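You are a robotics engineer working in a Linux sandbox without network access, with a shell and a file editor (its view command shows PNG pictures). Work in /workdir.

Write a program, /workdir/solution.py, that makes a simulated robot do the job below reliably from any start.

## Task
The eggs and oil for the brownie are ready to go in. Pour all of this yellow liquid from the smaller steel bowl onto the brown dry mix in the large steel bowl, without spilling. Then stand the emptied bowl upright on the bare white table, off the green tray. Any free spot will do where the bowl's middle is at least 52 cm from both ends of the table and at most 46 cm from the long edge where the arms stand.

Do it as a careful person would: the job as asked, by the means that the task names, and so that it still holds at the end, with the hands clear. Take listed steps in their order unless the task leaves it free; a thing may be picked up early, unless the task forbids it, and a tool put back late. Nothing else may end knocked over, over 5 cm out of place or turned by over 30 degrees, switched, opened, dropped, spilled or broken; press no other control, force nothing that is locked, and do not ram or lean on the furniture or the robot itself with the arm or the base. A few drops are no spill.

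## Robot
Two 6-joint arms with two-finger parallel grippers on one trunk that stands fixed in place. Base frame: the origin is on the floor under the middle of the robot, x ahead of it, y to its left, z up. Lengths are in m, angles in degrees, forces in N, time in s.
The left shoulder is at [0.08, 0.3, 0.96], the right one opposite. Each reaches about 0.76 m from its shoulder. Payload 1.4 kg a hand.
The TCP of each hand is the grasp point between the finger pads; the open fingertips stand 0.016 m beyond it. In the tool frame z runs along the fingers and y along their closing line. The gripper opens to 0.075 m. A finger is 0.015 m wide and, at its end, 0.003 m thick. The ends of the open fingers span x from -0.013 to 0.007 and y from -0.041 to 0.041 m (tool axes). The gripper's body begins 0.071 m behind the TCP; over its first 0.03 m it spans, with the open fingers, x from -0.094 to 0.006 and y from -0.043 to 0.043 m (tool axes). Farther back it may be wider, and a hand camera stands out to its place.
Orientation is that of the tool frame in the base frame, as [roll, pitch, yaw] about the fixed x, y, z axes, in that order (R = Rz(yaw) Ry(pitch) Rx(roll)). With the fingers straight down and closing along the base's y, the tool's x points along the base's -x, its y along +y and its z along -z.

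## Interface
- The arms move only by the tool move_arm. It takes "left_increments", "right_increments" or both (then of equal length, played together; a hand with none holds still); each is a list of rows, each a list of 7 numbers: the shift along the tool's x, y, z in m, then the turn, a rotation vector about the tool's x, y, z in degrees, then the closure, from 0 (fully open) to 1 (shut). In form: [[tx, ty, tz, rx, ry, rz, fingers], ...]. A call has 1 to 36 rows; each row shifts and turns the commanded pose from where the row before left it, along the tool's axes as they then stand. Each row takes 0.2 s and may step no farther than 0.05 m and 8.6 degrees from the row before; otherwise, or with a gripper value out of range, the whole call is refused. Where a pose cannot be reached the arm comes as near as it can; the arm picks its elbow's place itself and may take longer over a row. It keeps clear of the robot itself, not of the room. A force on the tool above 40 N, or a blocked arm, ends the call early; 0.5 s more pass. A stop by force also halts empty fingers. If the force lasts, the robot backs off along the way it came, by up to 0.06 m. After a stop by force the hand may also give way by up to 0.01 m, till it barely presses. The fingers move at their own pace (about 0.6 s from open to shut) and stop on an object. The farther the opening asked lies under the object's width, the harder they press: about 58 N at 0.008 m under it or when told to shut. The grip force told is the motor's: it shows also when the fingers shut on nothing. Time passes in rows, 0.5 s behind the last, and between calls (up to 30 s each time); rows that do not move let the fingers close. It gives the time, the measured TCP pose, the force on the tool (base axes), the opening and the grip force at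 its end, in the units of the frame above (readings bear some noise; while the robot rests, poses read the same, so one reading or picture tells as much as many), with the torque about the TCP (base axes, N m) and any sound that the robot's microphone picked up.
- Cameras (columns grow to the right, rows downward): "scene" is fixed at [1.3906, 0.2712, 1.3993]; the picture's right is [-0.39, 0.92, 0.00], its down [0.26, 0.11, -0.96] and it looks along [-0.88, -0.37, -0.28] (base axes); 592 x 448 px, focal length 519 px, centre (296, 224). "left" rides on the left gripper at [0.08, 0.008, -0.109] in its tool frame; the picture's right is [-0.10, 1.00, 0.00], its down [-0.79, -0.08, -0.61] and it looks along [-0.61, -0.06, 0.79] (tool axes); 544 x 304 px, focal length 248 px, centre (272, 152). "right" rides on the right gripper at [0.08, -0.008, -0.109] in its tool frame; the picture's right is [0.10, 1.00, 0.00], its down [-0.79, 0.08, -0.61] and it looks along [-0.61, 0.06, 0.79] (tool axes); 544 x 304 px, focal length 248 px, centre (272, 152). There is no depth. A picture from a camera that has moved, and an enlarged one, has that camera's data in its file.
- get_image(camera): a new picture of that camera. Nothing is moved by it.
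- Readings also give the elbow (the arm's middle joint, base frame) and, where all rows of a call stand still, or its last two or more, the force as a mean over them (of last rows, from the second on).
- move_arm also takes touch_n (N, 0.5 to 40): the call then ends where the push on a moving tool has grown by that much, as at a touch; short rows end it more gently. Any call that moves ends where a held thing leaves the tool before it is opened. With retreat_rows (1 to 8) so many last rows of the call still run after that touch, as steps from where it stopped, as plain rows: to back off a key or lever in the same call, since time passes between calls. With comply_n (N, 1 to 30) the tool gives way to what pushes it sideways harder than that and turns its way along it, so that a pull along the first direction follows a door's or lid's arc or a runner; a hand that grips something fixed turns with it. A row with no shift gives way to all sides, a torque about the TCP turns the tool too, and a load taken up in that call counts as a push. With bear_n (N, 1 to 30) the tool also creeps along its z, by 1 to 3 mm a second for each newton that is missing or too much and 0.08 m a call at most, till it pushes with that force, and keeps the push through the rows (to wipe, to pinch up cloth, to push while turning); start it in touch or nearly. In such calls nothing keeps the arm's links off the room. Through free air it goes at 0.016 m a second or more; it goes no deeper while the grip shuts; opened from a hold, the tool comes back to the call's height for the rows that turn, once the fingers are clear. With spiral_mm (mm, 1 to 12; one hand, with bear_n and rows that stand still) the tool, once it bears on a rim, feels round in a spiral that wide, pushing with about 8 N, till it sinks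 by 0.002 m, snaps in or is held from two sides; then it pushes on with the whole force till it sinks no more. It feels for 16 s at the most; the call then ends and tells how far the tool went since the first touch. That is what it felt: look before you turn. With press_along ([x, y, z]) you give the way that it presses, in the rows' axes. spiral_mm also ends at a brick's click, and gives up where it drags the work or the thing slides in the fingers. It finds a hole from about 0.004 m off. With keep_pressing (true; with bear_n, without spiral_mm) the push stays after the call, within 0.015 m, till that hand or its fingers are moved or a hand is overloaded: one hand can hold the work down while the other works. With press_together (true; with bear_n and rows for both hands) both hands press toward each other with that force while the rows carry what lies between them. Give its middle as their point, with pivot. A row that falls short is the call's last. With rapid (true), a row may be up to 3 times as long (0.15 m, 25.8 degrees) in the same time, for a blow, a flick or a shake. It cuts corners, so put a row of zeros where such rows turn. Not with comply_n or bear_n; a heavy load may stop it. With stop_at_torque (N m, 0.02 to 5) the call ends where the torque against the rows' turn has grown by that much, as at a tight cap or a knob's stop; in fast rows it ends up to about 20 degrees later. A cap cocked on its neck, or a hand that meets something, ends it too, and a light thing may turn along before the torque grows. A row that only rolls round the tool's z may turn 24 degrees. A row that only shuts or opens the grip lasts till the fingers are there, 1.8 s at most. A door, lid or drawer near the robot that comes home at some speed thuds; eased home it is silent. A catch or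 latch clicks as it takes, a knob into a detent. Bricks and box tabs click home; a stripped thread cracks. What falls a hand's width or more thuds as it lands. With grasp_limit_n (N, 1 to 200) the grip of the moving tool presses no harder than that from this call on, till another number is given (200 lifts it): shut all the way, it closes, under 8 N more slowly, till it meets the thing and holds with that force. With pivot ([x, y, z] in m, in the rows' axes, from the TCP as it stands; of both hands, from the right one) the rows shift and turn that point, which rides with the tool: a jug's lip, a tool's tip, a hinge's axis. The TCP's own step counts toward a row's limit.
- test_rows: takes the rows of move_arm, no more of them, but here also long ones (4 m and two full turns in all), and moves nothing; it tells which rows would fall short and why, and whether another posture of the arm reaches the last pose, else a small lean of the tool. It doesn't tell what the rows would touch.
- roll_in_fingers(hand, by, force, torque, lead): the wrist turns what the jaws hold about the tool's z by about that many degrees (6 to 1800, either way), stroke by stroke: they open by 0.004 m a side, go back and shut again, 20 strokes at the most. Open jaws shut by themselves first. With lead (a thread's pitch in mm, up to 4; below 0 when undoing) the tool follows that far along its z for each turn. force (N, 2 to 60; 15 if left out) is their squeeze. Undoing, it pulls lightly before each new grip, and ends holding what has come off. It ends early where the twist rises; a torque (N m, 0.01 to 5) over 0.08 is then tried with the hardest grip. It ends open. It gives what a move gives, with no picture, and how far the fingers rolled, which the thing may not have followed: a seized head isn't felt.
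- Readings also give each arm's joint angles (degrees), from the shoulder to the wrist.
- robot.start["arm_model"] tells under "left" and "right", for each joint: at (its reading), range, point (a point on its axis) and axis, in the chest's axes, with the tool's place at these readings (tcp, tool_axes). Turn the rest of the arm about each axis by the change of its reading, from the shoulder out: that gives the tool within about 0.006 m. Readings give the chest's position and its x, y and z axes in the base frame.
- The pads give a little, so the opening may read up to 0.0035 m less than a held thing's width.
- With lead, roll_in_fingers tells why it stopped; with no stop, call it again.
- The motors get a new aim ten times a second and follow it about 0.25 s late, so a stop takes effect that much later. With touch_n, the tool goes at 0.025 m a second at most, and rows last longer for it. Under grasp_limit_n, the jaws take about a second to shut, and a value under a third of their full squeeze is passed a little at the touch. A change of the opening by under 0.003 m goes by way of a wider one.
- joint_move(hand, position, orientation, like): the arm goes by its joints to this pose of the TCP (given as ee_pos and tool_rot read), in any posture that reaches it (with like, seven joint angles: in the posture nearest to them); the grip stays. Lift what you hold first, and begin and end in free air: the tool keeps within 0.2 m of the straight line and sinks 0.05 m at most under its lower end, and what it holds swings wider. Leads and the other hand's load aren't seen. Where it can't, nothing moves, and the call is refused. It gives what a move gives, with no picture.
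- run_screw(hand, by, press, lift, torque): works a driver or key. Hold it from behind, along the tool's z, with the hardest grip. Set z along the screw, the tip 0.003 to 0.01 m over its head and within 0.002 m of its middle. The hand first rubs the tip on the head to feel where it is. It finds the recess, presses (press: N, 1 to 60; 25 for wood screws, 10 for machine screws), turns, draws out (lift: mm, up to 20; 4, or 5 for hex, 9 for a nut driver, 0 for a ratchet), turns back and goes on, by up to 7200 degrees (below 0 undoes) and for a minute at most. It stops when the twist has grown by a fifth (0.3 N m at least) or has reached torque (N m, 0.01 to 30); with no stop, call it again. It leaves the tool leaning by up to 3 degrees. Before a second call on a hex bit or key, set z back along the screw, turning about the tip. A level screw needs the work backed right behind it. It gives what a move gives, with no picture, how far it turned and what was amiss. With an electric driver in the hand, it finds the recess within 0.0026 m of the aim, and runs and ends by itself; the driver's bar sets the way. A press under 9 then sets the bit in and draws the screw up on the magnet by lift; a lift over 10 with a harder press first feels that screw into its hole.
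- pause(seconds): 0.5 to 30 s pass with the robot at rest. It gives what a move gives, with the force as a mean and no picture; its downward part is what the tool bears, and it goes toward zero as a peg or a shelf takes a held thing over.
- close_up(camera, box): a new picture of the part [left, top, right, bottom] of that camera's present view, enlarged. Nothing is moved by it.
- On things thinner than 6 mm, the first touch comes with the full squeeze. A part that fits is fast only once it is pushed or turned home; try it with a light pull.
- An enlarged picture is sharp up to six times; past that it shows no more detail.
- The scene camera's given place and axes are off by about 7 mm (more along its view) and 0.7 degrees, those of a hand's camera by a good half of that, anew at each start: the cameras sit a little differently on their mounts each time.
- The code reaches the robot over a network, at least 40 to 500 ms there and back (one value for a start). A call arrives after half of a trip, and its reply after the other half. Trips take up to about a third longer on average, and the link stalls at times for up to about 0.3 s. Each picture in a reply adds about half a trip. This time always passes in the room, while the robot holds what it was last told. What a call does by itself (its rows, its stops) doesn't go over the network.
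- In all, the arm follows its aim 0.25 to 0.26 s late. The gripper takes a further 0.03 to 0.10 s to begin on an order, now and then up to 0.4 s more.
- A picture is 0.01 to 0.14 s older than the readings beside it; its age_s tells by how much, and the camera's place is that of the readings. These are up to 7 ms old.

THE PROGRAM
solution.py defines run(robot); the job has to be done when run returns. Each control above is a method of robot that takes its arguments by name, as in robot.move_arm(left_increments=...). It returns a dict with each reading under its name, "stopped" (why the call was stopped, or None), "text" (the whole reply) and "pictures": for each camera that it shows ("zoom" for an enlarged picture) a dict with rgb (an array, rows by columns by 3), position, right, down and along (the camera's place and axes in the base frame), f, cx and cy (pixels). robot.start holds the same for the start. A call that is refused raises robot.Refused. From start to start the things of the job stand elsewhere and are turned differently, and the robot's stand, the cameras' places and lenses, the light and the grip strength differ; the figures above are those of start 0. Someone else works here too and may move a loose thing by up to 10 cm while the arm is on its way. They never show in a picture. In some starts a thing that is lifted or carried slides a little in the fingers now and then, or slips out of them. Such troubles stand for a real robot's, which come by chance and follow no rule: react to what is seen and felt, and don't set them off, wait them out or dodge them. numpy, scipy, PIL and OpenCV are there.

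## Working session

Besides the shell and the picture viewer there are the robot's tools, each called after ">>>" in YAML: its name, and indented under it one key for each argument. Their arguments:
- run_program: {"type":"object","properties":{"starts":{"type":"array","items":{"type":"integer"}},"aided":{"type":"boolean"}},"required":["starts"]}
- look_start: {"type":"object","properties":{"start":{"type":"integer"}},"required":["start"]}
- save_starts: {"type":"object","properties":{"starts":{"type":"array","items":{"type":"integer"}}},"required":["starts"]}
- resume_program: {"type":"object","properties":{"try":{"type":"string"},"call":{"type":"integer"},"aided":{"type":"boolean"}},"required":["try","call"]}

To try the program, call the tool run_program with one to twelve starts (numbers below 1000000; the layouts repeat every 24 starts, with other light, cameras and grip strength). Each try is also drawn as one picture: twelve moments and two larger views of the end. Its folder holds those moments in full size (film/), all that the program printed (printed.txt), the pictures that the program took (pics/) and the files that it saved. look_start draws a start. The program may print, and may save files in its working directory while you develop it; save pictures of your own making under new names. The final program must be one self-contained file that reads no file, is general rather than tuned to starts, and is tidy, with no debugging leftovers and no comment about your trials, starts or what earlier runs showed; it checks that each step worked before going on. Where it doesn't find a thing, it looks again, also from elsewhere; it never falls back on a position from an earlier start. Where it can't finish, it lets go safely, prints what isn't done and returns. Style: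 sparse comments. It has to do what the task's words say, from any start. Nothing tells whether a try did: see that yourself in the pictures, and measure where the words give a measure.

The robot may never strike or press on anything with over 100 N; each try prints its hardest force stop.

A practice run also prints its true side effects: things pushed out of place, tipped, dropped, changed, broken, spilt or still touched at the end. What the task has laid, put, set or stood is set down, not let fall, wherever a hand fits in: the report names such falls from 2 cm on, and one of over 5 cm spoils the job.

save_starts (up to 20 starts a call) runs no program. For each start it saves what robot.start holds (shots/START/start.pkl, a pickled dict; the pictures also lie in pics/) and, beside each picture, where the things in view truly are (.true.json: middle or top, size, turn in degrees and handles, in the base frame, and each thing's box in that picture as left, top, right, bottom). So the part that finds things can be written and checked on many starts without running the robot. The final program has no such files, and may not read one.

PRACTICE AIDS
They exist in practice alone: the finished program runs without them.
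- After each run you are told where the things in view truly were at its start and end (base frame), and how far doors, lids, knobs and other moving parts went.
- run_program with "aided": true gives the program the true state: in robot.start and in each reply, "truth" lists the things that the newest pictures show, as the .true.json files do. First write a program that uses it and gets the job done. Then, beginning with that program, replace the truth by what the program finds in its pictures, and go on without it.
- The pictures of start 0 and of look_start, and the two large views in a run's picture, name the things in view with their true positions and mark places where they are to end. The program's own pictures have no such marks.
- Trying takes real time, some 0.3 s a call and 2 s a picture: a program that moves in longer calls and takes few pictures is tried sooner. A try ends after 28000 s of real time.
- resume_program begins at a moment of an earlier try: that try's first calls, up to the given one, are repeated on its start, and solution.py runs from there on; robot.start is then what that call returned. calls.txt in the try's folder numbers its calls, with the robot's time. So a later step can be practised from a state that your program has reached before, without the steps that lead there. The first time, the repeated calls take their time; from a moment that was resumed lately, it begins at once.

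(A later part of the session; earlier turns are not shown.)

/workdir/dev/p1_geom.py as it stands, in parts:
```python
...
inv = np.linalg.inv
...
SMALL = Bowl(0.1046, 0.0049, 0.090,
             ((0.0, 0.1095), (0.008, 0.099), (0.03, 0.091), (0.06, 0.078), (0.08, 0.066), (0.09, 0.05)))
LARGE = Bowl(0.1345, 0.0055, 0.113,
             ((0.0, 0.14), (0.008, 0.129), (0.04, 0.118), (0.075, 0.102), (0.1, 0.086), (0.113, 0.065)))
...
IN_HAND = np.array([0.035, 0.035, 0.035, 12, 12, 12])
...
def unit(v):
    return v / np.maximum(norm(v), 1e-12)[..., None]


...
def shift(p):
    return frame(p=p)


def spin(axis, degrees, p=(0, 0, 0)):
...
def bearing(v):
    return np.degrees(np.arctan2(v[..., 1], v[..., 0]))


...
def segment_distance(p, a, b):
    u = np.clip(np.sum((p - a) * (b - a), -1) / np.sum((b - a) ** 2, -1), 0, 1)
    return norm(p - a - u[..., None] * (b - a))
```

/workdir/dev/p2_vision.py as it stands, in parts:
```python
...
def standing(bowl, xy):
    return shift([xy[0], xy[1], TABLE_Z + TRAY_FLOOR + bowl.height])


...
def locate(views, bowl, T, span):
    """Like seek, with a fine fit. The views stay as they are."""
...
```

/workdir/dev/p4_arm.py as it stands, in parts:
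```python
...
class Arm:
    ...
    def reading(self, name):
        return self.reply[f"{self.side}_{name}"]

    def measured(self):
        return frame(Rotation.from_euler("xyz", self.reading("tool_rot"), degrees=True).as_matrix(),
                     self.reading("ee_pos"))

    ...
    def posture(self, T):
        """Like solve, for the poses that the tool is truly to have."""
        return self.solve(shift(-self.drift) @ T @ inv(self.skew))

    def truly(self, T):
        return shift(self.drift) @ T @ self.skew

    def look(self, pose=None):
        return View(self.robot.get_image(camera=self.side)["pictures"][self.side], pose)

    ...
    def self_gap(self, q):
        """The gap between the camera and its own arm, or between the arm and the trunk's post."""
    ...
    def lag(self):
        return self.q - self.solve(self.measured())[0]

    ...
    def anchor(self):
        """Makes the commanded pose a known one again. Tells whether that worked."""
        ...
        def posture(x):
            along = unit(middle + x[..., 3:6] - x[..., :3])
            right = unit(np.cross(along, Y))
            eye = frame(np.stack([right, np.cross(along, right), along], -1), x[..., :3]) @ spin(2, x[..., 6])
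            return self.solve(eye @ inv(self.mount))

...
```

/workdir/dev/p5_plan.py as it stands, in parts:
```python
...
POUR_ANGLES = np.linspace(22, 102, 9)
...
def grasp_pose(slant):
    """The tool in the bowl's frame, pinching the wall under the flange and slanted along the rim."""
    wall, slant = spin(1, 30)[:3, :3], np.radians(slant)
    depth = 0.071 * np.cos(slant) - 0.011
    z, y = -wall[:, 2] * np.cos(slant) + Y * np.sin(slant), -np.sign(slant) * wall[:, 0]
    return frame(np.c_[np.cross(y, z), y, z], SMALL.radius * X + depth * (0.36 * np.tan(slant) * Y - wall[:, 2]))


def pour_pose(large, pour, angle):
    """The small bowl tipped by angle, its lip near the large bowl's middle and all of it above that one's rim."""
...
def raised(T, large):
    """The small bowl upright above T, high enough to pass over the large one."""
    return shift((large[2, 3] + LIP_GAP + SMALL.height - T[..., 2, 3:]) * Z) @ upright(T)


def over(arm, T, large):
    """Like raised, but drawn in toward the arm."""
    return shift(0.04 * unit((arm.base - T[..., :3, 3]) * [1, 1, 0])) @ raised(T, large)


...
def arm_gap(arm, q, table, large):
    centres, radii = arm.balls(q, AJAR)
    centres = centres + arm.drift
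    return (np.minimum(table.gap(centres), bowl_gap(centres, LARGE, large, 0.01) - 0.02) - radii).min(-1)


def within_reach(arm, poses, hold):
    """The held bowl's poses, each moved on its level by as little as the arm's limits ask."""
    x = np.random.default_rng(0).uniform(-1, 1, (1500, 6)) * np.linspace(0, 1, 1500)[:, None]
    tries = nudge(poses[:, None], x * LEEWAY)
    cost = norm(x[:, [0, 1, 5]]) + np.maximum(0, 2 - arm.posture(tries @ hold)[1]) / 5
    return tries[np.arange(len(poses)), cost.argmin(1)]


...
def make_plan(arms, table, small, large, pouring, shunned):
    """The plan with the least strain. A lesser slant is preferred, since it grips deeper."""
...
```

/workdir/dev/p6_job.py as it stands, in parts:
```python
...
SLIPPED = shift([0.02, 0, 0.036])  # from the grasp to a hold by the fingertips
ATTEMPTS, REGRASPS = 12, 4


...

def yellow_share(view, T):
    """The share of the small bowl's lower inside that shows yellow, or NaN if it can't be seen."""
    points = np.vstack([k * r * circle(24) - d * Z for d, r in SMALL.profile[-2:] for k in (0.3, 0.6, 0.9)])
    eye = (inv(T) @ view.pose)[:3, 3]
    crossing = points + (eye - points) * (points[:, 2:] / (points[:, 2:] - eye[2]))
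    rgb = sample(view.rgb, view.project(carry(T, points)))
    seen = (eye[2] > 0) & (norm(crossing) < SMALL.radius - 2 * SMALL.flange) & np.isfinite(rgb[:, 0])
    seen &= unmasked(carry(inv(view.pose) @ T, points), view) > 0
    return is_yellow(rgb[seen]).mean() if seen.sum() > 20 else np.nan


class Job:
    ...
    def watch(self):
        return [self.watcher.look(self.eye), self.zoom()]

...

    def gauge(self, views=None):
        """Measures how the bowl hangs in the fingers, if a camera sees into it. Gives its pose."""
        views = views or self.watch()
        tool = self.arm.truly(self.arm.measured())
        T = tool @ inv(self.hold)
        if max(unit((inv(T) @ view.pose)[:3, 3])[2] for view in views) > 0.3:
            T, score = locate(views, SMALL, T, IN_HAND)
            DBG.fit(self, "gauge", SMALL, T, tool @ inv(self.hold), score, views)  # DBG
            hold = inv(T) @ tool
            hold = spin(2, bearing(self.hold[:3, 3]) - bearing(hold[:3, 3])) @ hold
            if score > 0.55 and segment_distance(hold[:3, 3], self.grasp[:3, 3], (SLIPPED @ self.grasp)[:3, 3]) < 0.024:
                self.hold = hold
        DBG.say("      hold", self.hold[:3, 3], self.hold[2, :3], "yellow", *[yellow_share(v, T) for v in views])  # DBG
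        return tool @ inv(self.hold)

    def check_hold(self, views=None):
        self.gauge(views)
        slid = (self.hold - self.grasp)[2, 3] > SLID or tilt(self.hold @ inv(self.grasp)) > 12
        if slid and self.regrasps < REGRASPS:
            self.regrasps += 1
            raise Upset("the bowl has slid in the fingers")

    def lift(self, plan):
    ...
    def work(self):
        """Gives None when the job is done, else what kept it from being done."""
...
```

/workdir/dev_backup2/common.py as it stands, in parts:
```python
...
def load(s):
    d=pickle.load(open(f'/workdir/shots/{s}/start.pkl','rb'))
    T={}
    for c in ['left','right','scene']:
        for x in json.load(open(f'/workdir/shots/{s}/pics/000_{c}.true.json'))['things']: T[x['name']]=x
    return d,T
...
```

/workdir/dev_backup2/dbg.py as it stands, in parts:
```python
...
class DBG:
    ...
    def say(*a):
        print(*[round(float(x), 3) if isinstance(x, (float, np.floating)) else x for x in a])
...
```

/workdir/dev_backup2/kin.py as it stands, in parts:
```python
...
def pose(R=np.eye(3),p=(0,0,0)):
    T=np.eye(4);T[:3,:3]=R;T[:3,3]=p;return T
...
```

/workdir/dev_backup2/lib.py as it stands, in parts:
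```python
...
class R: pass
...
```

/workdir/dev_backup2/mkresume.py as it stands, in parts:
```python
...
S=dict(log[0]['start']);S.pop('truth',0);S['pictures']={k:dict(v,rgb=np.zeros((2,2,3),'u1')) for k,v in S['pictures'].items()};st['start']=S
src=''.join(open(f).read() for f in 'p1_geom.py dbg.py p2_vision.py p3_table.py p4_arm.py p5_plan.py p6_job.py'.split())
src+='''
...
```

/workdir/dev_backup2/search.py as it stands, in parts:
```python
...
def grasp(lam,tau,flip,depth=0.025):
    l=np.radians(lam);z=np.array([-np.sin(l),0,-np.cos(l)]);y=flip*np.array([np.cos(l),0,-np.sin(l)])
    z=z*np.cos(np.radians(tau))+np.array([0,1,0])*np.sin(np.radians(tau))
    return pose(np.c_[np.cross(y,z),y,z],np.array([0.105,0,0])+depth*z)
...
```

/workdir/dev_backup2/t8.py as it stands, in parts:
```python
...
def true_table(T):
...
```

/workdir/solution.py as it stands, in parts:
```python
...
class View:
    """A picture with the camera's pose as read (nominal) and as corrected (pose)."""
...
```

```bash
cd /workdir/dev; cat > t18.py <<'E'
from lib import *
import t8
def hanging(grasp, angle):
    return spin(1, angle, SMALL.radius * X) @ shift(-SMALL.radius * X) @ SLIPPED @ grasp
for s in range(24):
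    st,T=load(s);tb=t8.true_table(T);tb.__class__=Table
    r=R();r.start=st;arms=[Arm(r,'right'),Arm(r,'left')]
    S=standing(SMALL,T['small mixing bowl']['centre']);L=standing(LARGE,T['large mixing bowl']['centre'])
    p=make_plan(arms,tb,S,L,True,[]);a=p.arm;line='%2d %s '%(s,a.side[0])
    for P in (p.pick,raised(p.pick,L),raised(pour_pose(L,p.pour,POUR_ANGLES)[0],L),over(a,p.spot,L),p.spot):
        for ang in (0,25):
            h=hanging(p.grasp,ang);Q=within_reach(a,P[None],h);q,room=a.posture(Q@h)
            line+=' %4d/%4d'%(room[0],1000*min(arm_gap(a,q,tb,L)[0],a.self_gap(q)[0]))
        line+=' |'
    print(line,flush=True)
E
timeout 560 python3 t18.py
```

```text
option right 42 [0.348 0.131 0.413] -120.0 [-130.     110.      20.       0.025] [ 0.406 -0.356] -130.0 0.021
option right 48 [0.189 0.08  0.41 ] -120.0 [-130.     110.      20.       0.025] [ 0.406 -0.356] -130.0 0.021
option right 54 [0.1   0.054 0.417] -120.0 [-140.  100.   20.    0.] [ 0.406 -0.356] -120.0 0.021
option left 42 [1.108 0.031 1.521] -170.0 [-130.   60.   20.    0.] [0.662 0.316] -170.0 0.012
option left 48 [0.492 0.019 1.343] -170.0 [-140.   50.   20.    0.] [0.67  0.316] -170.0 0.014
option left 54 [0.281 0.019 1.806] -170.0 [-150.   50.   20.    0.] [0.382 0.284] -120.0 0.002
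 0 r    53/  42   36/  31 |   37/ 118   60/ 105 |   18/ 113   51/ 104 |   26/  80   29/  66 |   43/  45   34/  45 |
option right 42 [0.367 0.089 0.775] -120.0 [-130.     100.      20.       0.025] [0.406 0.236] -110.0 0.026
option right 48 [0.192 0.068 0.719] -120.0 [-130.  100.   40.    0.] [0.406 0.236] -110.0 0.026
option right 54 [0.099 0.034 0.579] -120.0 [-140.  100.   20.    0.] [0.406 0.236] -100.0 0.026
option left 42 [  inf 0.073 0.111] -180.0 [-130.   40.   20.    0.] [0.438 0.292] -120.0 0.051
option left 48 [  inf 0.052 0.097] -180.0 [-130.   40.   40.    0.] [0.43  0.292] -110.0 0.05
option left 54 [  inf 0.024 0.094] -180.0 [-140.   40.   20.    0.] [0.43  0.292] -110.0 0.05
 1 r    61/  42   46/   8 |   35/ 108   61/  96 |   25/ 115   50/ 107 |    2/  99   35/  93 |   36/  27   35/  27 |
option right 42 [0.34  0.237 1.11 ] -120.0 [-120.    120.     20.      0.05] [ 0.438 -0.324] -130.0 0.008
option right 48 [0.187 0.131 1.098] -120.0 [-130.     110.      20.       0.025] [ 0.438 -0.316] -120.0 0.008
option right 54 [0.1   0.091 0.988] -120.0 [-130.     120.      20.       0.025] [ 0.75  -0.268] -140.0 0.021
option left 42 [0.489 0.022   inf] -170.0 [-140.   60.   20.    0.] [0.774 0.332] -180.0 0.048
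option left 48 [0.291 0.017   inf] -170.0 [-140.   60.   20.    0.] [0.774 0.332] -180.0 0.048
option left 54 [0.159 0.014 3.014] -160.0 [-150.   60.   20.    0.] [0.71  0.372] -160.0 0.008
 2 r    52/  42   33/  31 |   36/ 125   56/ 113 |   14/ 108   46/  97 |   30/  92   44/  77 |   44/  48   32/  47 |
option right 42 [0.373 0.055 0.771] -120.0 [-130.  110.   40.    0.] [ 0.71  -0.316] -150.0 0.021
option right 48 [0.205 0.036 0.633] -120.0 [-140.  110.   20.    0.] [ 0.718 -0.308] -140.0 0.026
option right 54 [0.112 0.025 0.538] -120.0 [-140.  120.   20.    0.] [ 0.726 -0.308] -130.0 0.031
option left 42 [0.681 0.015 2.109] -170.0 [-140.   50.   20.    0.] [0.702 0.3  ] -170.0 0.03
option left 48 [0.327 0.015 1.581] -170.0 [-140.   60.   20.    0.] [0.702 0.3  ] -170.0 0.03
option left 54 [0.2   0.007 1.543] -160.0 [-150.   60.    0.    0.] [0.702 0.3  ] -170.0 0.03
 3 r    43/  42   26/  31 |   35/ 118   58/ 104 |   28/ 113   50/ 103 |    3/ 127   43/ 124 |   36/  58   49/  20 |
option right 42 [0.352 0.098 0.51 ] -120.0 [-130.     110.      20.       0.025] [ 0.406 -0.356] -130.0 0.018
option right 48 [0.191 0.066 0.507] -120.0 [-130.  110.   20.    0.] [ 0.406 -0.356] -130.0 0.018
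option right 54 [0.101 0.039 0.514] -120.0 [-140.  100.   20.    0.] [ 0.406 -0.356] -120.0 0.018
option left 42 [0.917 0.024 1.54 ] -170.0 [-140.   50.   20.    0.] [0.662 0.316] -170.0 0.014
option left 48 [0.429 0.019 1.284] -170.0 [-140.   50.   20.    0.] [0.662 0.316] -170.0 0.014
option left 54 [0.26  0.016 1.575] -170.0 [-150.   50.   20.    0.] [0.67  0.308] -170.0 0.016
 4 r    51/  42   34/  31 |   37/ 118   61/ 104 |   22/ 113   51/ 104 |   26/  80   29/  66 |   43/  45   34/  45 |
option right 42 [0.342 0.243 0.095] -120.0 [-120.    110.     20.      0.05] [ 0.446 -0.404] -140.0 0.063
option right 48 [0.185 0.148 0.082] -120.0 [-130.     110.      20.       0.025] [ 0.446 -0.404] -130.0 0.063
option right 54 [0.097 0.092 0.075] -120.0 [-130.     110.      40.       0.025] [ 0.446 -0.404] -120.0 0.063
option left 42 [1.439 0.041   inf] -180.0 [-130.   40.   40.    0.] [ 0.446 -0.404] -180.0 0.063
option left 48 [0.737 0.026   inf] -170.0 [-140.   50.   20.    0.] [ 0.446 -0.404] -180.0 0.063
option left 54 [0.367 0.023 2.863] -170.0 [-140.   60.   20.    0.] [ 0.382 -0.324] 160.0 0.002
 5 r    60/  42   43/  31 |   36/ 118   60/ 106 |   15/ 112   44/ 103 |   32/  94   45/  81 |   48/  61   36/  54 |
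option right 42 [0.387 0.071 0.52 ] -120.0 [-130.     100.      20.       0.025] [0.406 0.204] -110.0 0.025
option right 48 [0.198 0.051 0.496] -120.0 [-130.  100.   40.    0.] [0.406 0.204] -110.0 0.025
option right 54 [0.1   0.025 0.442] -120.0 [-140.  100.   20.    0.] [0.414 0.236] -100.0 0.034
option left 42 [  inf 0.092 0.126] -180.0 [-130.      40.      20.       0.025] [0.43  0.244] -130.0 0.045
option left 48 [  inf 0.064 0.113] -180.0 [-130.   40.   20.    0.] [0.43  0.244] -120.0 0.045
option left 54 [  inf 0.035 0.112] -180.0 [-140.   30.   20.    0.] [0.43  0.244] -120.0 0.045
 6 r    62/  42   49/  15 |   32/ 104   56/  93 |   28/ 115   52/ 107 |   11/ 100   36/  93 |   40/  26   36/  27 |
option right 42 [0.33    inf 0.617] -120.0 [-100. -180.  -60.    0.] [ 0.446 -0.212] -130.0 0.016
option right 48 [0.183   inf 0.61 ] -120.0 [-100. -180.  -60.    0.] [ 0.446 -0.212] -140.0 0.016
option right 54 [0.098 0.889 0.607] -120.0 [-120.     130.      20.       0.075] [ 0.446 -0.212] -140.0 0.016
option left 42 [0.435 0.022 0.869] -170.0 [-140.   70.   20.    0.] [ 0.446 -0.212] 160.0 0.016
option left 48 [0.257 0.017 0.784] -160.0 [-140.   70.   20.    0.] [ 0.446 -0.212] 170.0 0.016
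option left 54 [0.144 0.015 0.733] -160.0 [-150.   70.   20.    0.] [ 0.446 -0.212] -180.0 0.016
 7 l    69/  36   56/  28 |   17/ 117   51/ 107 |   30/ 107   59/  96 |    6/ 117   45/  97 |   39/  61   50/  54 |
option right 42 [0.352 0.093 0.526] -120.0 [-130.     110.      20.       0.025] [ 0.398 -0.356] -130.0 0.018
option right 48 [0.191 0.067 0.513] -120.0 [-130.  110.   20.    0.] [ 0.398 -0.356] -120.0 0.018
option right 54 [0.102 0.038 0.521] -120.0 [-140.  110.   20.    0.] [ 0.398 -0.356] -120.0 0.018
option left 42 [0.886 0.023 1.565] -170.0 [-140.   50.   20.    0.] [0.662 0.316] -170.0 0.014
option left 48 [0.416 0.019 1.284] -170.0 [-140.   50.   20.    0.] [0.662 0.316] -170.0 0.014
option left 54 [0.255 0.015 1.508] -170.0 [-150.   50.   20.    0.] [0.67  0.308] -170.0 0.017
 8 r    50/  42   33/  31 |   37/ 118   61/ 104 |   23/ 113   51/ 104 |   25/  78   26/  64 |   43/  51   33/  52 |
option right 42 [0.357 0.364 0.237] -120.0 [-120.     110.      20.       0.075] [ 0.414 -0.388] -130.0 0.031
option right 48 [0.186 0.238 0.226] -120.0 [-130.    100.     20.      0.05] [ 0.414 -0.388] -130.0 0.031
option right 54 [0.096 0.147 0.218] -120.0 [-130.     100.      20.       0.025] [ 0.414 -0.388] -120.0 0.031
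option left 42 [  inf 0.21  0.345] -180.0 [-120.     50.     40.      0.05] [0.406 0.22 ] -130.0 0.024
option left 48 [  inf 0.109 0.328] -180.0 [-130.      40.      20.       0.025] [0.406 0.22 ] -120.0 0.024
option left 54 [  inf 0.087 0.32 ] -180.0 [-130.      50.      40.       0.025] [0.406 0.22 ] -110.0 0.024
 9 r    67/  42   60/  31 |   16/ 109   46/ 100 |   11/ 115   48/ 109 |   26/  80   28/  67 |   48/  53   38/  44 |
option right 42 [0.454 0.032 0.308] -120.0 [-130.  130.   20.    0.] [ 0.686 -0.3  ] -150.0 0.041
option right 48 [0.255 0.019 0.289] -120.0 [-140.  120.   20.    0.] [ 0.694 -0.292] -140.0 0.048
option right 54 [0.199 0.02  0.264] -110.0 [-150.  120.   20.    0.] [ 0.686 -0.3  ] -130.0 0.041
option left 42 [0.748 0.014 0.798] -170.0 [-140.   50.   20.    0.] [0.686 0.3  ] -170.0 0.03
option left 48 [0.332 0.007 0.721] -170.0 [-140.   70.    0.    0.] [0.678 0.3  ] -170.0 0.03
option left 54 [0.224 0.006 0.631] -170.0 [-150.   60.    0.    0.] [0.734 0.292] -140.0 0.038
10 r    36/  42   19/  31 |   30/ 116   45/ 102 |   21/ 113   53/ 102 |   11/ 131   49/ 125 |   46/  59   49/  39 |
option right 42 [0.417 0.125 0.454] -150.0 [-130.      90.      20.       0.025] [0.462 0.18 ] -110.0 0.032
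option right 48 [0.201 0.073 0.412] -120.0 [-130.     100.      20.       0.025] [0.462 0.18 ] -110.0 0.032
option right 54 [0.1   0.049 0.372] -120.0 [-140.   90.   20.    0.] [0.462 0.18 ] -110.0 0.032
option left 42 [  inf 0.357 0.106] -180.0 [-120.      40.      20.       0.075] [0.494 0.228] -140.0 0.061
option left 48 [  inf 0.239 0.092] -180.0 [-130.     30.     40.      0.05] [0.494 0.228] -120.0 0.061
option left 54 [  inf 0.148 0.087] -180.0 [-130.      40.      20.       0.025] [0.494 0.228] -120.0 0.061
11 r    60/  35   41/  28 |   31/ 132   50/ 124 |   23/ 117   48/ 110 |   10/ 102   41/  96 |   45/  24   41/  23 |
option right 42 [0.364 0.078 0.795] -120.0 [-130.     110.      20.       0.025] [ 0.446 -0.412] -140.0 0.012
option right 48 [0.193 0.055 0.782] -120.0 [-130.  100.   40.    0.] [ 0.446 -0.412] -130.0 0.012
option right 54 [0.101 0.026 0.781] -120.0 [-140.  100.   20.    0.] [ 0.446 -0.412] -130.0 0.012
option left 42 [  inf 0.041 2.182] -180.0 [-130.   40.   40.    0.] [0.71  0.268] -170.0 0.012
option left 48 [4.645 0.025 1.677] -180.0 [-140.   40.   20.    0.] [0.702 0.26 ] -170.0 0.02
option left 54 [0.892 0.021 1.426] -170.0 [-140.   50.   20.    0.] [0.71 0.26] -170.0 0.02
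12 r    55/  42   40/  31 |   37/ 111   62/  98 |   22/ 113   55/ 104 |   32/  93   44/  80 |   49/  61   37/  54 |
option right 42 [0.351 0.104 1.037] -120.0 [-130.     110.      20.       0.025] [ 0.446 -0.372] -130.0 0.009
option right 48 [0.19  0.071 1.026] -120.0 [-130.  110.   20.    0.] [ 0.446 -0.372] -130.0 0.009
option right 54 [0.101 0.042 1.027] -120.0 [-140.  100.   20.    0.] [ 0.446 -0.372] -130.0 0.009
option left 42 [0.954 0.026 2.734] -170.0 [-140.   50.   20.    0.] [0.702 0.308] -170.0 0.022
option left 48 [0.442 0.019 1.898] -170.0 [-140.   50.   20.    0.] [0.702 0.308] -170.0 0.022
option left 54 [0.264 0.016 1.923] -170.0 [-150.   50.   20.    0.] [0.694 0.3  ] -170.0 0.021
13 r    51/  42   34/  31 |   37/ 118   61/ 105 |   21/ 113   51/ 104 |   30/  88   39/  75 |   50/  43   40/  42 |
option right 42 [0.357 0.368 0.229] -120.0 [-120.     110.      20.       0.075] [ 0.414 -0.388] -130.0 0.031
option right 48 [0.186 0.243 0.218] -120.0 [-130.    100.     20.      0.05] [ 0.414 -0.388] -130.0 0.031
option right 54 [0.096 0.151 0.21 ] -120.0 [-130.     100.      20.       0.025] [ 0.414 -0.388] -120.0 0.031
option left 42 [  inf 0.212 0.345] -180.0 [-120.     50.     40.      0.05] [0.406 0.22 ] -130.0 0.024
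option left 48 [  inf 0.111 0.328] -180.0 [-130.      40.      20.       0.025] [0.406 0.22 ] -120.0 0.024
option left 54 [  inf 0.086 0.32 ] -180.0 [-130.      50.      40.       0.025] [0.406 0.22 ] -110.0 0.024
14 r    67/  42   60/  31 |   15/ 109   46/ 100 |   11/ 115   48/ 109 |   27/  80   28/  67 |   48/  53   38/  44 |
option right 42 [0.395 0.068 0.473] -120.0 [-130.     100.      20.       0.025] [0.414 0.212] -110.0 0.034
option right 48 [0.2   0.051 0.442] -120.0 [-130.  100.   40.    0.] [0.414 0.212] -110.0 0.034
option right 54 [0.101 0.024 0.405] -120.0 [-140.  100.   20.    0.] [0.414 0.236] -100.0 0.034
option left 42 [  inf 0.107 0.112] -180.0 [-130.      40.      20.       0.025] [0.43  0.244] -130.0 0.05
option left 48 [  inf 0.072 0.098] -180.0 [-130.   40.   20.    0.] [0.43  0.244] -120.0 0.05
option left 54 [  inf 0.04  0.095] -180.0 [-140.   30.   20.    0.] [0.43  0.244] -110.0 0.05
15 r    63/  42   50/  11 |   32/ 103   55/  92 |   28/ 115   53/ 107 |    8/  98   37/  93 |   41/  23   37/  21 |
option right 42 [0.36  0.116 1.064] -120.0 [-130.     100.      20.       0.025] [0.398 0.244] -110.0 0.018
option right 48 [0.19  0.072 0.913] -120.0 [-130.     110.      20.       0.025] [0.398 0.244] -100.0 0.018
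option right 54 [0.098 0.044 0.66 ] -120.0 [-140.  100.   20.    0.] [0.406 0.252] -100.0 0.026
option left 42 [  inf 0.066 0.12 ] -180.0 [-130.   40.   40.    0.] [0.43  0.292] -120.0 0.047
option left 48 [  inf 0.046 0.111] -180.0 [-140.   40.   20.    0.] [0.43  0.292] -120.0 0.047
option left 54 [  inf 0.026 0.113] -180.0 [-140.   40.   20.    0.] [0.43  0.292] -120.0 0.047
16 r    60/  42   45/  13 |   35/ 111   63/  98 |   24/ 115   48/ 107 |    2/ 103   34/  96 |   34/  33   34/  34 |
option right 42 [0.333   inf 0.112] -120.0 [-100. -180.  -60.    0.] [ 0.486 -0.26 ] -130.0 0.054
option right 48 [0.183   inf 0.102] -120.0 [-100. -180.  -60.    0.] [ 0.486 -0.26 ] -120.0 0.054
option right 54 [0.096   inf 0.101] -120.0 [-100. -180.  -60.    0.] [ 0.486 -0.26 ] -140.0 0.054
option left 42 [0.501 0.053 0.857] -170.0 [-130.   60.   40.    0.] [ 0.454 -0.228] 160.0 0.024
option left 48 [0.304 0.035 0.626] -170.0 [-140.   60.   20.    0.] [ 0.454 -0.228] 160.0 0.024
option left 54 [0.162 0.025 0.453] -160.0 [-140.   70.   20.    0.] [ 0.462 -0.236] 170.0 0.032
17 l    43/  36   57/  28 |    2/ 114   31/ 111 |   27/ 113   51/ 103 |    2/ 116   39/  99 |   31/  61   50/  54 |
option right 42 [0.344 0.683 0.198] -120.0 [-120.     110.      20.       0.075] [ 0.414 -0.34 ] -130.0 0.034
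option right 48 [0.183 0.462 0.194] -120.0 [-120.     110.      20.       0.075] [ 0.414 -0.34 ] -120.0 0.034
option right 54 [0.095 0.319 0.19 ] -120.0 [-130.    110.     20.      0.05] [ 0.414 -0.34 ] -120.0 0.034
option left 42 [ inf 0.15 0.31] -180.0 [-130.      50.      20.       0.025] [0.406 0.268] -120.0 0.026
option left 48 [  inf 0.078 0.293] -180.0 [-130.      50.      20.       0.025] [0.406 0.268] -110.0 0.026
option left 54 [  inf 0.066 0.284] -180.0 [-140.      40.      20.       0.025] [0.406 0.268] -100.0 0.026
18 r    65/  42   59/  31 |   14/ 115   47/ 106 |    3/ 115   45/ 109 |   27/  84   35/  69 |   43/  52   32/  44 |
option right 42 [0.361 0.109 0.927] -120.0 [-130.     100.      20.       0.025] [0.398 0.236] -110.0 0.018
option right 48 [0.191 0.072 0.884] -120.0 [-130.     110.      20.       0.025] [0.398 0.236] -110.0 0.018
option right 54 [0.098 0.042 0.66 ] -120.0 [-140.  100.   20.    0.] [0.406 0.252] -100.0 0.026
option left 42 [  inf 0.068 0.225] -180.0 [-130.      40.      40.       0.025] [0.414 0.26 ] -130.0 0.032
option left 48 [  inf 0.049 0.212] -180.0 [-140.   40.   20.    0.] [0.414 0.26 ] -120.0 0.032
option left 54 [  inf 0.026 0.216] -180.0 [-140.   40.   20.    0.] [0.414 0.26 ] -120.0 0.032
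19 r    60/  42   45/  31 |   35/ 110   63/  98 |   24/ 115   49/ 107 |    3/ 102   34/  96 |   37/  33   34/  34 |
option right 42 [0.361 0.076 0.61 ] -120.0 [-130.  110.   20.    0.] [ 0.398 -0.364] -130.0 0.016
option right 48 [0.196 0.051 0.603] -120.0 [-130.  110.   40.    0.] [ 0.398 -0.364] -120.0 0.016
option right 54 [0.105 0.025 0.615] -120.0 [-140.  110.   20.    0.] [ 0.398 -0.364] -120.0 0.016
option left 42 [0.767 0.018 1.645] -170.0 [-140.   50.   20.    0.] [0.662 0.316] -170.0 0.014
option left 48 [0.362 0.018 1.3  ] -170.0 [-140.   60.   20.    0.] [0.662 0.316] -170.0 0.014
option left 54 [0.232 0.011 1.34 ] -160.0 [-150.   60.    0.    0.] [0.662 0.308] -170.0 0.022
20 r    47/  42   30/  31 |   36/ 118   60/ 104 |   22/ 113   51/ 103 |   25/  78   24/  64 |   44/  46   35/  46 |
option right 42 [0.354 0.3   1.518] -120.0 [-120.    110.     20.      0.05] [ 0.438 -0.38 ] -130.0 0.004
option right 48 [0.186 0.191 1.239] -120.0 [-130.    100.     20.      0.05] [0.446 0.244] -100.0 0.016
option right 54 [0.096 0.108 0.972] -120.0 [-130.     100.      20.       0.025] [0.446 0.244] -100.0 0.016
option left 42 [  inf 0.154 0.284] -180.0 [-130.      40.      40.       0.025] [0.462 0.268] -130.0 0.028
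option left 48 [  inf 0.085 0.272] -180.0 [-130.      50.      20.       0.025] [0.462 0.268] -120.0 0.028
option left 54 [  inf 0.062 0.271] -180.0 [-140.      40.      20.       0.025] [0.462 0.268] -120.0 0.028
21 r    71/  42   56/  31 |   21/ 110   52/ 100 |    8/ 112   48/ 103 |   29/  86   38/  72 |   50/  44   41/  44 |
option right 42 [0.423 0.05  0.348] -150.0 [-130.  100.   20.    0.] [0.414 0.188] -110.0 0.034
option right 48 [0.208 0.037 0.312] -120.0 [-140.   90.   20.    0.] [0.422 0.204] -110.0 0.042
option right 54 [0.103 0.023 0.293] -120.0 [-140.  100.   20.    0.] [0.422 0.204] -110.0 0.042
option left 42 [  inf 0.172 0.098] -180.0 [-130.      30.      40.       0.025] [0.438 0.228] -130.0 0.058
option left 48 [  inf 0.092 0.083] -180.0 [-130.      30.      40.       0.025] [0.438 0.228] -120.0 0.058
option left 54 [  inf 0.066 0.078] -180.0 [-140.      30.      20.       0.025] [0.438 0.236] -110.0 0.056
22 r    52/  35   32/  28 |   34/ 132   51/ 122 |   22/ 113   55/ 103 |   15/ 100   38/  94 |   42/  24   38/  22 |
option right 42 [0.367 0.09  0.199] -120.0 [-130.     100.      20.       0.025] [ 0.414 -0.436] -140.0 0.034
option right 48 [0.192 0.069 0.184] -120.0 [-130.  100.   40.    0.] [ 0.414 -0.436] -130.0 0.034
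option right 54 [0.099 0.035 0.176] -120.0 [-140.  100.   20.    0.] [ 0.414 -0.436] -120.0 0.034
option left 42 [  inf 0.074   inf] -180.0 [-130.   40.   20.    0.] [ 0.414 -0.436] -180.0 0.034
option left 48 [  inf 0.052   inf] -180.0 [-130.   40.   40.    0.] [ 0.414 -0.436] -180.0 0.034
option left 54 [  inf 0.024   inf] -180.0 [-140.   40.   20.    0.] [ 0.414 -0.436] -180.0 0.034
23 r    61/  42   46/  31 |   34/ 108   61/  96 |   25/ 115   50/ 107 |   29/  85   37/  72 |   49/  61   39/  54 |
```

```bash
cd /workdir/dev; python3 - <<'E'
s=open('p6_job.py').read()
a=s.index("    def gauge(self, views=None):");b=s.index("    def check_hold(")
print(s[a:b])
new='''    def gauge(self, views=None):
        """Measures how the bowl hangs in the fingers, if a camera sees into it. Gives its pose."""
        def fit(guess):
            T, score = locate(views, SMALL, tool @ inv(guess), IN_HAND)
            DBG.fit(self, "gauge", SMALL, T, tool @ inv(guess), score, views)  # DBG
            found = inv(T) @ tool
            return score, spin(2, bearing(self.hold[:3, 3]) - bearing(found[:3, 3])) @ found

        views = views or self.watch()
        tool = self.arm.truly(self.arm.measured())
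        if max(unit((self.hold @ inv(tool) @ view.pose)[:3, 3])[2] for view in views) > 0.3:
            score, hold = fit(self.hold)
            if score < 0.65:
                hung = max((fit(hanging(self.grasp, angle)) for angle in HANG_ANGLES), key=lambda found: found[0])
                if hung[0] > score + 0.08:
                    score, hold = hung
            if score > 0.55 and segment_distance(hold[:3, 3], self.grasp[:3, 3], (SLIPPED @ self.grasp)[:3, 3]) < 0.024:
                self.hold = hold
        DBG.say("      hold", self.hold[:3, 3], self.hold[2, :3], "yellow", *[yellow_share(v, tool @ inv(self.hold)) for v in views])  # DBG
        return tool @ inv(self.hold)

'''
s=s[:a]+new+s[b:]
s=s.replace("ATTEMPTS, REGRASPS = 12, 4\n","HANG_ANGLES = (12, 32)\nATTEMPTS, REGRASPS = 12, 4\n")
s=s.replace('''def yellow_share(view, T):''','''def hanging(grasp, angle):
    """The hold once the rim has slid to the fingertips and the bowl has swung down about it by angle."""
    return spin(1, angle, SMALL.radius * X) @ shift(-SMALL.radius * X) @ SLIPPED @ grasp


def yellow_share(view, T):''')
open('p6_job.py','w').write(s)
E
cat b2.py; cat ../runs/025_start24007/pics/05[89]_right.json; echo; cat ../runs/025_start24007/pics/0{29,30}_left.json ../runs/024_start24007/pics/030_left.json 2>/dev/null
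cat > b3.py <<'E'
def body(robot,job,arm):
    DBG.dry=True
    job.grasp=job.hold=grasp_pose(48);job.at_bowl=True;arm.held_width=arm.reading('width')
    print('width',arm.held_width,'e',(arm.measured()-arm.tool())[:3,3],arm.lag())
    arm.anchor()
    v=job.watcher.look(job.eye);print(v.nominal[:3,3],v.score(LARGE,job.large))
    job.small=arm.truly(arm.tool())@inv(job.hold)
    try: job.check_hold();print('NOT NOTICED');return
    except Upset as u: print('noticed:',u)
    print(job.work())
E
python3 mkresume.py 025_start24007 45 b3.py
```

```text
    def gauge(self, views=None):
        """Measures how the bowl hangs in the fingers, if a camera sees into it. Gives its pose."""
        views = views or self.watch()
        tool = self.arm.truly(self.arm.measured())
        T = tool @ inv(self.hold)
        if max(unit((inv(T) @ view.pose)[:3, 3])[2] for view in views) > 0.3:
            T, score = locate(views, SMALL, T, IN_HAND)
            DBG.fit(self, "gauge", SMALL, T, tool @ inv(self.hold), score, views)  # DBG
            hold = inv(T) @ tool
            hold = spin(2, bearing(self.hold[:3, 3]) - bearing(hold[:3, 3])) @ hold
            if score > 0.55 and segment_distance(hold[:3, 3], self.grasp[:3, 3], (SLIPPED @ self.grasp)[:3, 3]) < 0.024:
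                self.hold = hold
        DBG.say("      hold", self.hold[:3, 3], self.hold[2, :3], "yellow", *[yellow_share(v, T) for v in views])  # DBG
        return tool @ inv(self.hold)


def body(robot,job,arm):
    job.grasp=job.hold=g=grasp_pose(42)
    DBG.move=lambda *a:None
    def show():
        t=DBG.truth['small mixing bowl'];l=DBG.truth['large mixing bowl'];M=arm.measured()
        print(DBG.n,arm.reply['clock'],t['centre'],t['tilt'],t['yaw'],'in tool',((inv(M)@[*t['centre'],1])[:3]*1000).round(),'L',l['centre'],l['tilt'],'F',arm.reading('force'),arm.reading('moment'),'w',arm.reading('width'),arm.reading('finger_force'),'lag',round(1000*norm((M-arm.command)[:3,3])),arm.reply['stopped'])
    job.watch();show()
    old=arm.send
    def send(poses):
        for p in poses:
            old(p[None]);show()
    arm.send=send
    rise = np.array([[0.008], [0.016], [0.03]])
    poses = shift(rise * Z + np.minimum(0.7 * rise, 0.014) * job.away()) @ job.small
    job.bring(poses, 0.04, 5.7*np.ones(3))
    job.gauge()
    job.bring(glide(job.small, raised(job.small, job.large)), 0.07)
    job.gauge()
{"position": [0.1904, -0.2716, 1.4423], "right": [0.1549, -0.7463, -0.6474], "down": [-0.9428, 0.0841, -0.3227], "along": [0.2952, 0.6603, -0.6905], "f": 248.0, "cx": 272.0, "cy": 152.0, "age_s": 0.089}
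{"position": [0.322, 0.1594, 1.1226], "right": [0.8707, 0.0716, 0.4867], "down": [-0.3414, -0.6246, 0.7024], "along": [0.3542, -0.7777, -0.5194], "f": 248.0, "cx": 272.0, "cy": 152.0, "age_s": 0.1}{"position": [0.3246, 0.1582, 1.1242], "right": [0.8732, 0.0685, 0.4825], "down": [-0.3434, -0.6161, 0.7089], "along": [0.3458, -0.7847, -0.5145], "f": 248.0, "cx": 272.0, "cy": 152.0, "age_s": 0.101}
```

```bash
cd /workdir/dev; python3 - <<'E'
s=open('b3.py').read()
s=s.replace("    v=job.watcher.look(job.eye);print","    N=View(dict(rgb=np.zeros((2,2,3)),position=[0.1904, -0.2716, 1.4423],right=[0.1549, -0.7463, -0.6474],down=[-0.9428, 0.0841, -0.3227],along=[0.2952, 0.6603, -0.6905],f=248,cx=272,cy=152)).nominal\n    v=job.watcher.look();v.pose=job.eye=v.nominal@inv(N)@job.eye;print")
open('b3.py','w').write(s)
E
python3 mkresume.py 025_start24007 45 b3.py; tail -12 ../solution.py | cut -c1-150
```

```text
    DBG.guard(lambda:body(robot,job,job.arm))();DBG.save()
def body(robot,job,arm):
    DBG.dry=True
    job.grasp=job.hold=grasp_pose(48);job.at_bowl=True;arm.held_width=arm.reading('width')
    print('width',arm.held_width,'e',(arm.measured()-arm.tool())[:3,3],arm.lag())
    arm.anchor()
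    N=View(dict(rgb=np.zeros((2,2,3)),position=[0.1904, -0.2716, 1.4423],right=[0.1549, -0.7463, -0.6474],down=[-0.9428, 0.0841, -0.3227],along=[0.295
    v=job.watcher.look();v.pose=job.eye=v.nominal@inv(N)@job.eye;print(v.nominal[:3,3],v.score(LARGE,job.large))
    job.small=arm.truly(arm.tool())@inv(job.hold)
    try: job.check_hold();print('NOT NOTICED');return
    except Upset as u: print('noticed:',u)
    print(job.work())
```

>>> resume_program:
  try: "024_start24007"
  call: 45
  aided: true

```text
start 24007: the program ran to its end; ended at 119 s after 14 calls; force stops 0; side effects: none; picture: runs/026_start24007/film.png
truly, at the start (base frame, m): small mixing bowl middle [0.518, -0.011, 0.95], turned 90.0 degrees; large mixing bowl middle [0.558, 0.234, 0.961], turned 90.0 degrees; white table top [0.62, 0.1, 0.9], turned 90.0 degrees; cake tin middle [0.515, -0.435, 0.937], turned 90.0 degrees; hazelnut dish middle [0.52, 0.595, 0.923], turned 90.0 degrees; fork middle [0.61, 0.293, 0.98], turned -111.0 degrees; serving tray middle [0.555, 0.122, 0.915], turned 90.0 degrees; cereal bowl middle [0.698, -0.347, 0.931], turned 90.0 degrees
truly, at the end (base frame, m): small mixing bowl middle [0.512, -0.013, 0.95], turned 86.0 degrees; large mixing bowl middle [0.558, 0.233, 0.961], turned 90.0 degrees; white table top [0.62, 0.1, 0.9], turned 90.0 degrees; serving tray middle [0.555, 0.122, 0.915], turned 90.0 degrees; large hanging ring middle [0.668, 0.133, 0.992], turned to 33.9 degrees (shut 8.0, open 100.0); split ring middle [0.681, 0.129, 0.973], turned to 0.0 degrees (shut -70.0, open 70.0); fork middle [0.609, 0.292, 0.98], turned -111.0 degrees
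truly, parts that move: large hanging ring turns from 8 (shut) to 100 (open) degrees: 33.2 at the start, 33.2 to 33.9 on the way, 33.9 at the end; split ring turns from -70 (shut) to 70 (open) degrees: 0 at the start, 0 to 0 on the way, 0 at the end
```

```bash
cd /workdir; cut -c1-220 runs/026_start24007/printed.txt; sed -i "s#fs=.*##" /dev/null; cat > dev/zooms.py <<'E'
import cv2,glob,sys,numpy as np
fs=sorted(glob.glob('/workdir/runs/%s/pics/*_zoom.png'%sys.argv[1]))
if len(sys.argv)>2: fs=fs[int(sys.argv[2]):int(sys.argv[3])]
ims=[]
for f in fs:
    im=cv2.resize(cv2.imread(f),(320,240),interpolation=cv2.INTER_AREA);cv2.putText(im,f.split('/')[-1][:3],(5,20),0,.7,(0,0,255),2);ims.append(im)
while len(ims)%5: ims.append(0*ims[0])
cv2.imwrite('/tmp/z.png',np.vstack([np.hstack(ims[k:k+5]) for k in range(0,len(ims),5)]))
E
python3 dev/zooms.py 026_start24007
```

```text
width 0.0096 e [ 0.007 -0.001  0.012] [-0.219  0.77  -0.244  2.357 -0.407 -1.274]
   1 l 0 t 96.1 (220) e [ 6. -1. 11.] lag [-0.1  0.7 -0.   1.7 -0.6 -0.9] ld 5.7/43 w 0.0095 54  
[ 0.193 -0.271  1.441] 0.39969987
     4 gauge S d [ 33. -28. -29.] 2.9 sc 0.40 [0.38 0.42] TRUE-this [-35.   8. -33.] tilt 20/1
     4 gauge S d [  7. -17.  -8.] 7.4 sc 0.84 [0.72 0.96] TRUE-this [-7. -7.  0.] tilt 20/21
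     4 gauge S d [ 21. -14.  26.] 12.7 sc 0.84 [0.72 0.96] TRUE-this [-7. -7.  0.] tilt 20/21
      hold [ 0.109  0.018 -0.004] [-0.492  0.759 -0.426] yellow nan nan
noticed: the bowl has slid in the fingers
     6 gauge S d [ 0. -2. -0.] 0.3 sc 0.84 [0.73 0.95] TRUE-this [-8. -6.  1.] tilt 20/21
      hold [ 0.109  0.018 -0.003] [-0.497  0.756 -0.426] yellow nan nan
   7 l 10 t 103.0 (258) e [2. 2. 1.] lag [-0.1 -0.1  0.2 -0.2 -0.7 -0.2] ld 5.7/56 w 0.0095 54  
   8 l 10 t 105.9 (266) e [-1. -0. -2.] lag [-0.  -0.1  0.2 -0.8  0.4  0.3] ld 5.7/59 w 0.0095 54  
      held TRUE-this [-15.  -7.  -3.] tilt 1/0 room 63.0 51.0
   9 l 9 t 108.7 (270) e [-1. -1.  1.] lag [ 0.1  0.2  0.1 -0.4  0.1  0.2] ld 2.9/28 w 0.0095 54  
   10 l 9 t 111.3 (277) e [-1. -0.  3.] lag [ 0.1  0.4  0.1 -0.6 -0.  -0. ] ld 0.0/2 w 0.0095 54  
      held TRUE-this [-15.  -7.   5.] tilt 1/0 room 60.0 60.0
     12 gauge S d [-6. -0.  2.] 2.7 sc 0.94 [0.97 0.91] TRUE-this [-9. -5. -1.] tilt 1/3
      hold [ 0.104  0.018 -0.002] [-0.485  0.738 -0.469] yellow 0.821 nan
   13 l 5 t 114.7 (287) e [-1.  0.  2.] lag [ 0.1  0.4  0.2 -0.7  0.1 -0. ] ld 0.0/2 w 0.0512 0  
   14 l 15 t 118.5 (294) e [ 0. -1. -2.] lag [-0.1 -0.3 -0.2  0.2  0.2 -0.2] ld 0.0/2 w 0.0512 0  
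Traceback (most recent call last):
  File "solution.py", line 211, in g
    try: return f()
                ~^^
  File "solution.py", line 1340, in <lambda>
    DBG.guard(lambda:body(robot,job,job.arm))();DBG.save()
                     ~~~~^^^^^^^^^^^^^^^^^^^
  File "solution.py", line 1351, in body
    print(job.work())
          ~~~~~~~~^^
  File "solution.py", line 1304, in work
    self.withdraw()
    ~~~~~~~~~~~~~^^
  File "solution.py", line 1261, in withdraw
    arm.travel(REST, self.gap)
    ~~~~~~~~~~^^^^^^^^^^^^^^^^
  File "solution.py", line 735, in travel
    clear = np.minimum.reduce([gap(paths), self.self_gap(paths) + 0.01, joint_room(paths) / 200])
                               ~~~^^^^^^^
  File "solution.py", line 1100, in gap
    return np.minimum(arm_gap(self.arm, q, self.table, self.large), (apart - radii).min(-1))
                      ~~~~~~~^^^^^^^^^^^^^^^^^^^^^^^^^^^^^^^^^^^^^
  File "solution.py", line 827, in arm_gap
    return (np.minimum(table.gap(centres), bowl_gap(centres, LARGE, large, 0.01) - 0.02) - radii).min(-1)
                       ^^^^^^^^^
AttributeError: 'NoneType' object has no attribute 'gap'

cpu 2
                                                                                                                                                                                                                            sed: couldn't edit /dev/null: not a regular file
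```

View /tmp/z.png

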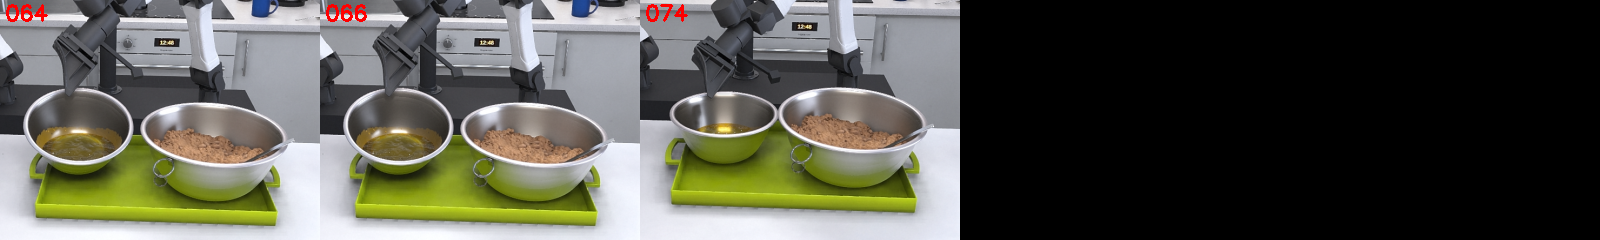

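```bash
cd /workdir/dev; sed -i 's/    print(job.work())/    arm.travel=lambda *a:None;job.withdraw();job.watch()/' b3.py; python3 mkresume.py 025_start24007 52 b3.py
```

```text
(no output)
```

>>> resume_program:
  try: "024_start24007"
  call: 52
  aided: true

```text
start 24007: the program ran to its end; ended at 145 s after 24 calls; force stops 0; side effects: none; picture: runs/027_start24007/film.png
truly, at the start (base frame, m): small mixing bowl middle [0.518, -0.011, 0.95], turned 90.0 degrees; large mixing bowl middle [0.558, 0.234, 0.961], turned 90.0 degrees; white table top [0.62, 0.1, 0.9], turned 90.0 degrees; cake tin middle [0.515, -0.435, 0.937], turned 90.0 degrees; hazelnut dish middle [0.52, 0.595, 0.923], turned 90.0 degrees; fork middle [0.61, 0.293, 0.98], turned -111.0 degrees; serving tray middle [0.555, 0.122, 0.915], turned 90.0 degrees; cereal bowl middle [0.698, -0.347, 0.931], turned 90.0 degrees
truly, at the end (base frame, m): small mixing bowl middle [0.509, -0.013, 0.95], turned 87.0 degrees; large mixing bowl middle [0.558, 0.234, 0.961], turned 90.0 degrees; white table top [0.62, 0.1, 0.9], turned 90.0 degrees; small hanging ring middle [0.434, 0.052, 0.965], turned to 95.0 degrees (shut 8.0, open 100.0); serving tray middle [0.555, 0.122, 0.915], turned 90.0 degrees; large hanging ring middle [0.668, 0.133, 0.992], turned to 34.4 degrees (shut 8.0, open 100.0); split ring middle [0.681, 0.129, 0.973], turned to 0.0 degrees (shut -70.0, open 70.0); fork middle [0.609, 0.292, 0.979], turned -111.0 degrees
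truly, parts that move: small hanging ring turns from 8 (shut) to 100 (open) degrees: 95.4 at the start, 95 to 95.6 on the way, 95 at the end; large hanging ring turns from 8 (shut) to 100 (open) degrees: 33.4 at the start, 33.4 to 34.4 on the way, 34.4 at the end; split ring turns from -70 (shut) to 70 (open) degrees: 0 at the start, 0 to 0 on the way, 0 at the end
```

```bash
cd /workdir; cut -c1-200 runs/027_start24007/printed.txt; python3 dev/zooms.py 027_start24007
```

```text
width 0.0095 e [-0.006 -0.016  0.016] [ 1.537  1.257 -0.592  3.422  1.001  2.335]
   1 l 0 t 107.3 (289) e [ -6. -14.  16.] lag [ 0.9  1.2 -0.4  2.8  2.6  0.8] ld 5.7/38 w 0.0095 54  
[ 0.193 -0.272  1.442] 0.36818472
     4 gauge S d [  7.  -8. -30.] 3.3 sc 0.33 [0.33 0.33] TRUE-this [-11. -41. -21.] tilt 41/22
     4 gauge S d [ 21. -23.   3.] 5.2 sc 0.65 [0.36 0.93] TRUE-this [-19.  -5.  -2.] tilt 41/39
     4 gauge S d [35. -5. 28.] 14.4 sc 0.61 [0.28 0.93] TRUE-this [-15.  -4.  -2.] tilt 41/40
      hold [ 0.113  0.019 -0.005] [-0.523  0.731 -0.438] yellow nan nan
noticed: the bowl has slid in the fingers
     6 gauge S d [ 0. -0.  1.] 0.3 sc 0.64 [0.36 0.93] TRUE-this [-18.  -5.  -2.] tilt 41/39
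     6 gauge S d [ 22. -24.   5.] 3.4 sc 0.64 [0.37 0.92] TRUE-this [-20.  -5.  -4.] tilt 41/38
     6 gauge S d [35. -4. 30.] 15.6 sc 0.62 [0.31 0.92] TRUE-this [-15.  -5.  -3.] tilt 41/39
      hold [ 0.112  0.019 -0.005] [-0.522  0.729 -0.443] yellow nan nan
   7 l 11 t 115.0 (766) e [ 3. -2.  4.] lag [-0.1 -0.1  0.3  0.9  0.4 -0.1] ld 5.7/48 w 0.0095 54  
   8 l 11 t 118.3 (869) e [-1. -2. -2.] lag [ 0.1 -0.2  0.1 -0.3  0.3  0.2] ld 5.7/55 w 0.0095 54  
      held TRUE-this [-21.  -2. -10.] tilt 3/0 room 53.0 34.0
   9 l 10 t 121.2 (959) e [-1. -1.  1.] lag [ 0.   0.   0.1 -0.1  0.2  0.2] ld 5.7/47 w 0.0095 54  
      held TRUE-this [-22.  -2.  -7.] tilt 3/0 room 51.0 53.0
     11 gauge S d [-15.   5.  -7.] 2.6 sc 0.82 [0.78 0.85] TRUE-this [-7. -4. -0.] tilt 3/3
      hold [ 0.101  0.017 -0.001] [-0.483  0.751 -0.451] yellow 0.569 nan
   12 l 7 t 124.7 (1087) e [-2.  1. -2.] lag [ 0.   0.2 -0.2 -0.4  0.   0.3] ld 5.7/57 w 0.0095 54  
   13 l 7 t 127.0 (1151) e [-3.  2. -1.] lag [-0.   0.5 -0.4 -0.4  0.4  0.1] ld 5.7/59 w 0.0095 54  
      held TRUE-this [-8. -1. -2.] tilt 1/0 room 69.0 56.0
     15 gauge S d [10.  2. -1.] 1.1 sc 0.85 [0.78 0.93] TRUE-this [-15.  -6.  -1.] tilt 1/1
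      hold [ 0.111  0.019 -0.   ] [-0.498  0.748 -0.439] yellow 0.906 nan
   16 l 10 t 131.1 (1261) e [-1.  0.  0.] lag [-0.1  0.2  0.1 -0.5  0.6 -0.2] ld 5.7/57 w 0.0095 54  
      held TRUE-this [-16.  -6.  -0.] tilt 1/0 room 65.0 63.0
   17 l 9 t 133.8 (1339) e [-2.  1.  0.] lag [-0.1  0.4 -0.2 -0.4  0.6  0.2] ld 2.9/29 w 0.0095 54  
   18 l 9 t 136.5 (1384) e [-3.  1.  1.] lag [ 0.2  0.5 -0.  -0.9  0.2 -0.1] ld 0.0/2 w 0.0095 54  
      held TRUE-this [-17.  -6.   4.] tilt 0/0 room 62.0 62.0
     20 gauge S d [-6. -2.  5.] 2.3 sc 0.94 [0.98 0.91] TRUE-this [-9. -3. -2.] tilt 0/2
      hold [ 0.104  0.018 -0.002] [-0.489  0.731 -0.475] yellow 0.823 nan
   21 l 5 t 139.8 (1398) e [-1. -1.  3.] lag [ 0.1  0.4 -0.  -0.   0.1  0.1] ld 0.0/3 w 0.0512 0  
   22 l 15 t 143.8 (1404) e [ 0. -0. -3.] lag [-0.2 -0.3  0.  -0.2  0.6 -0.2] ld 0.0/2 w 0.0512 0  
cpu 4
                                                                                                                                                                                                        
```

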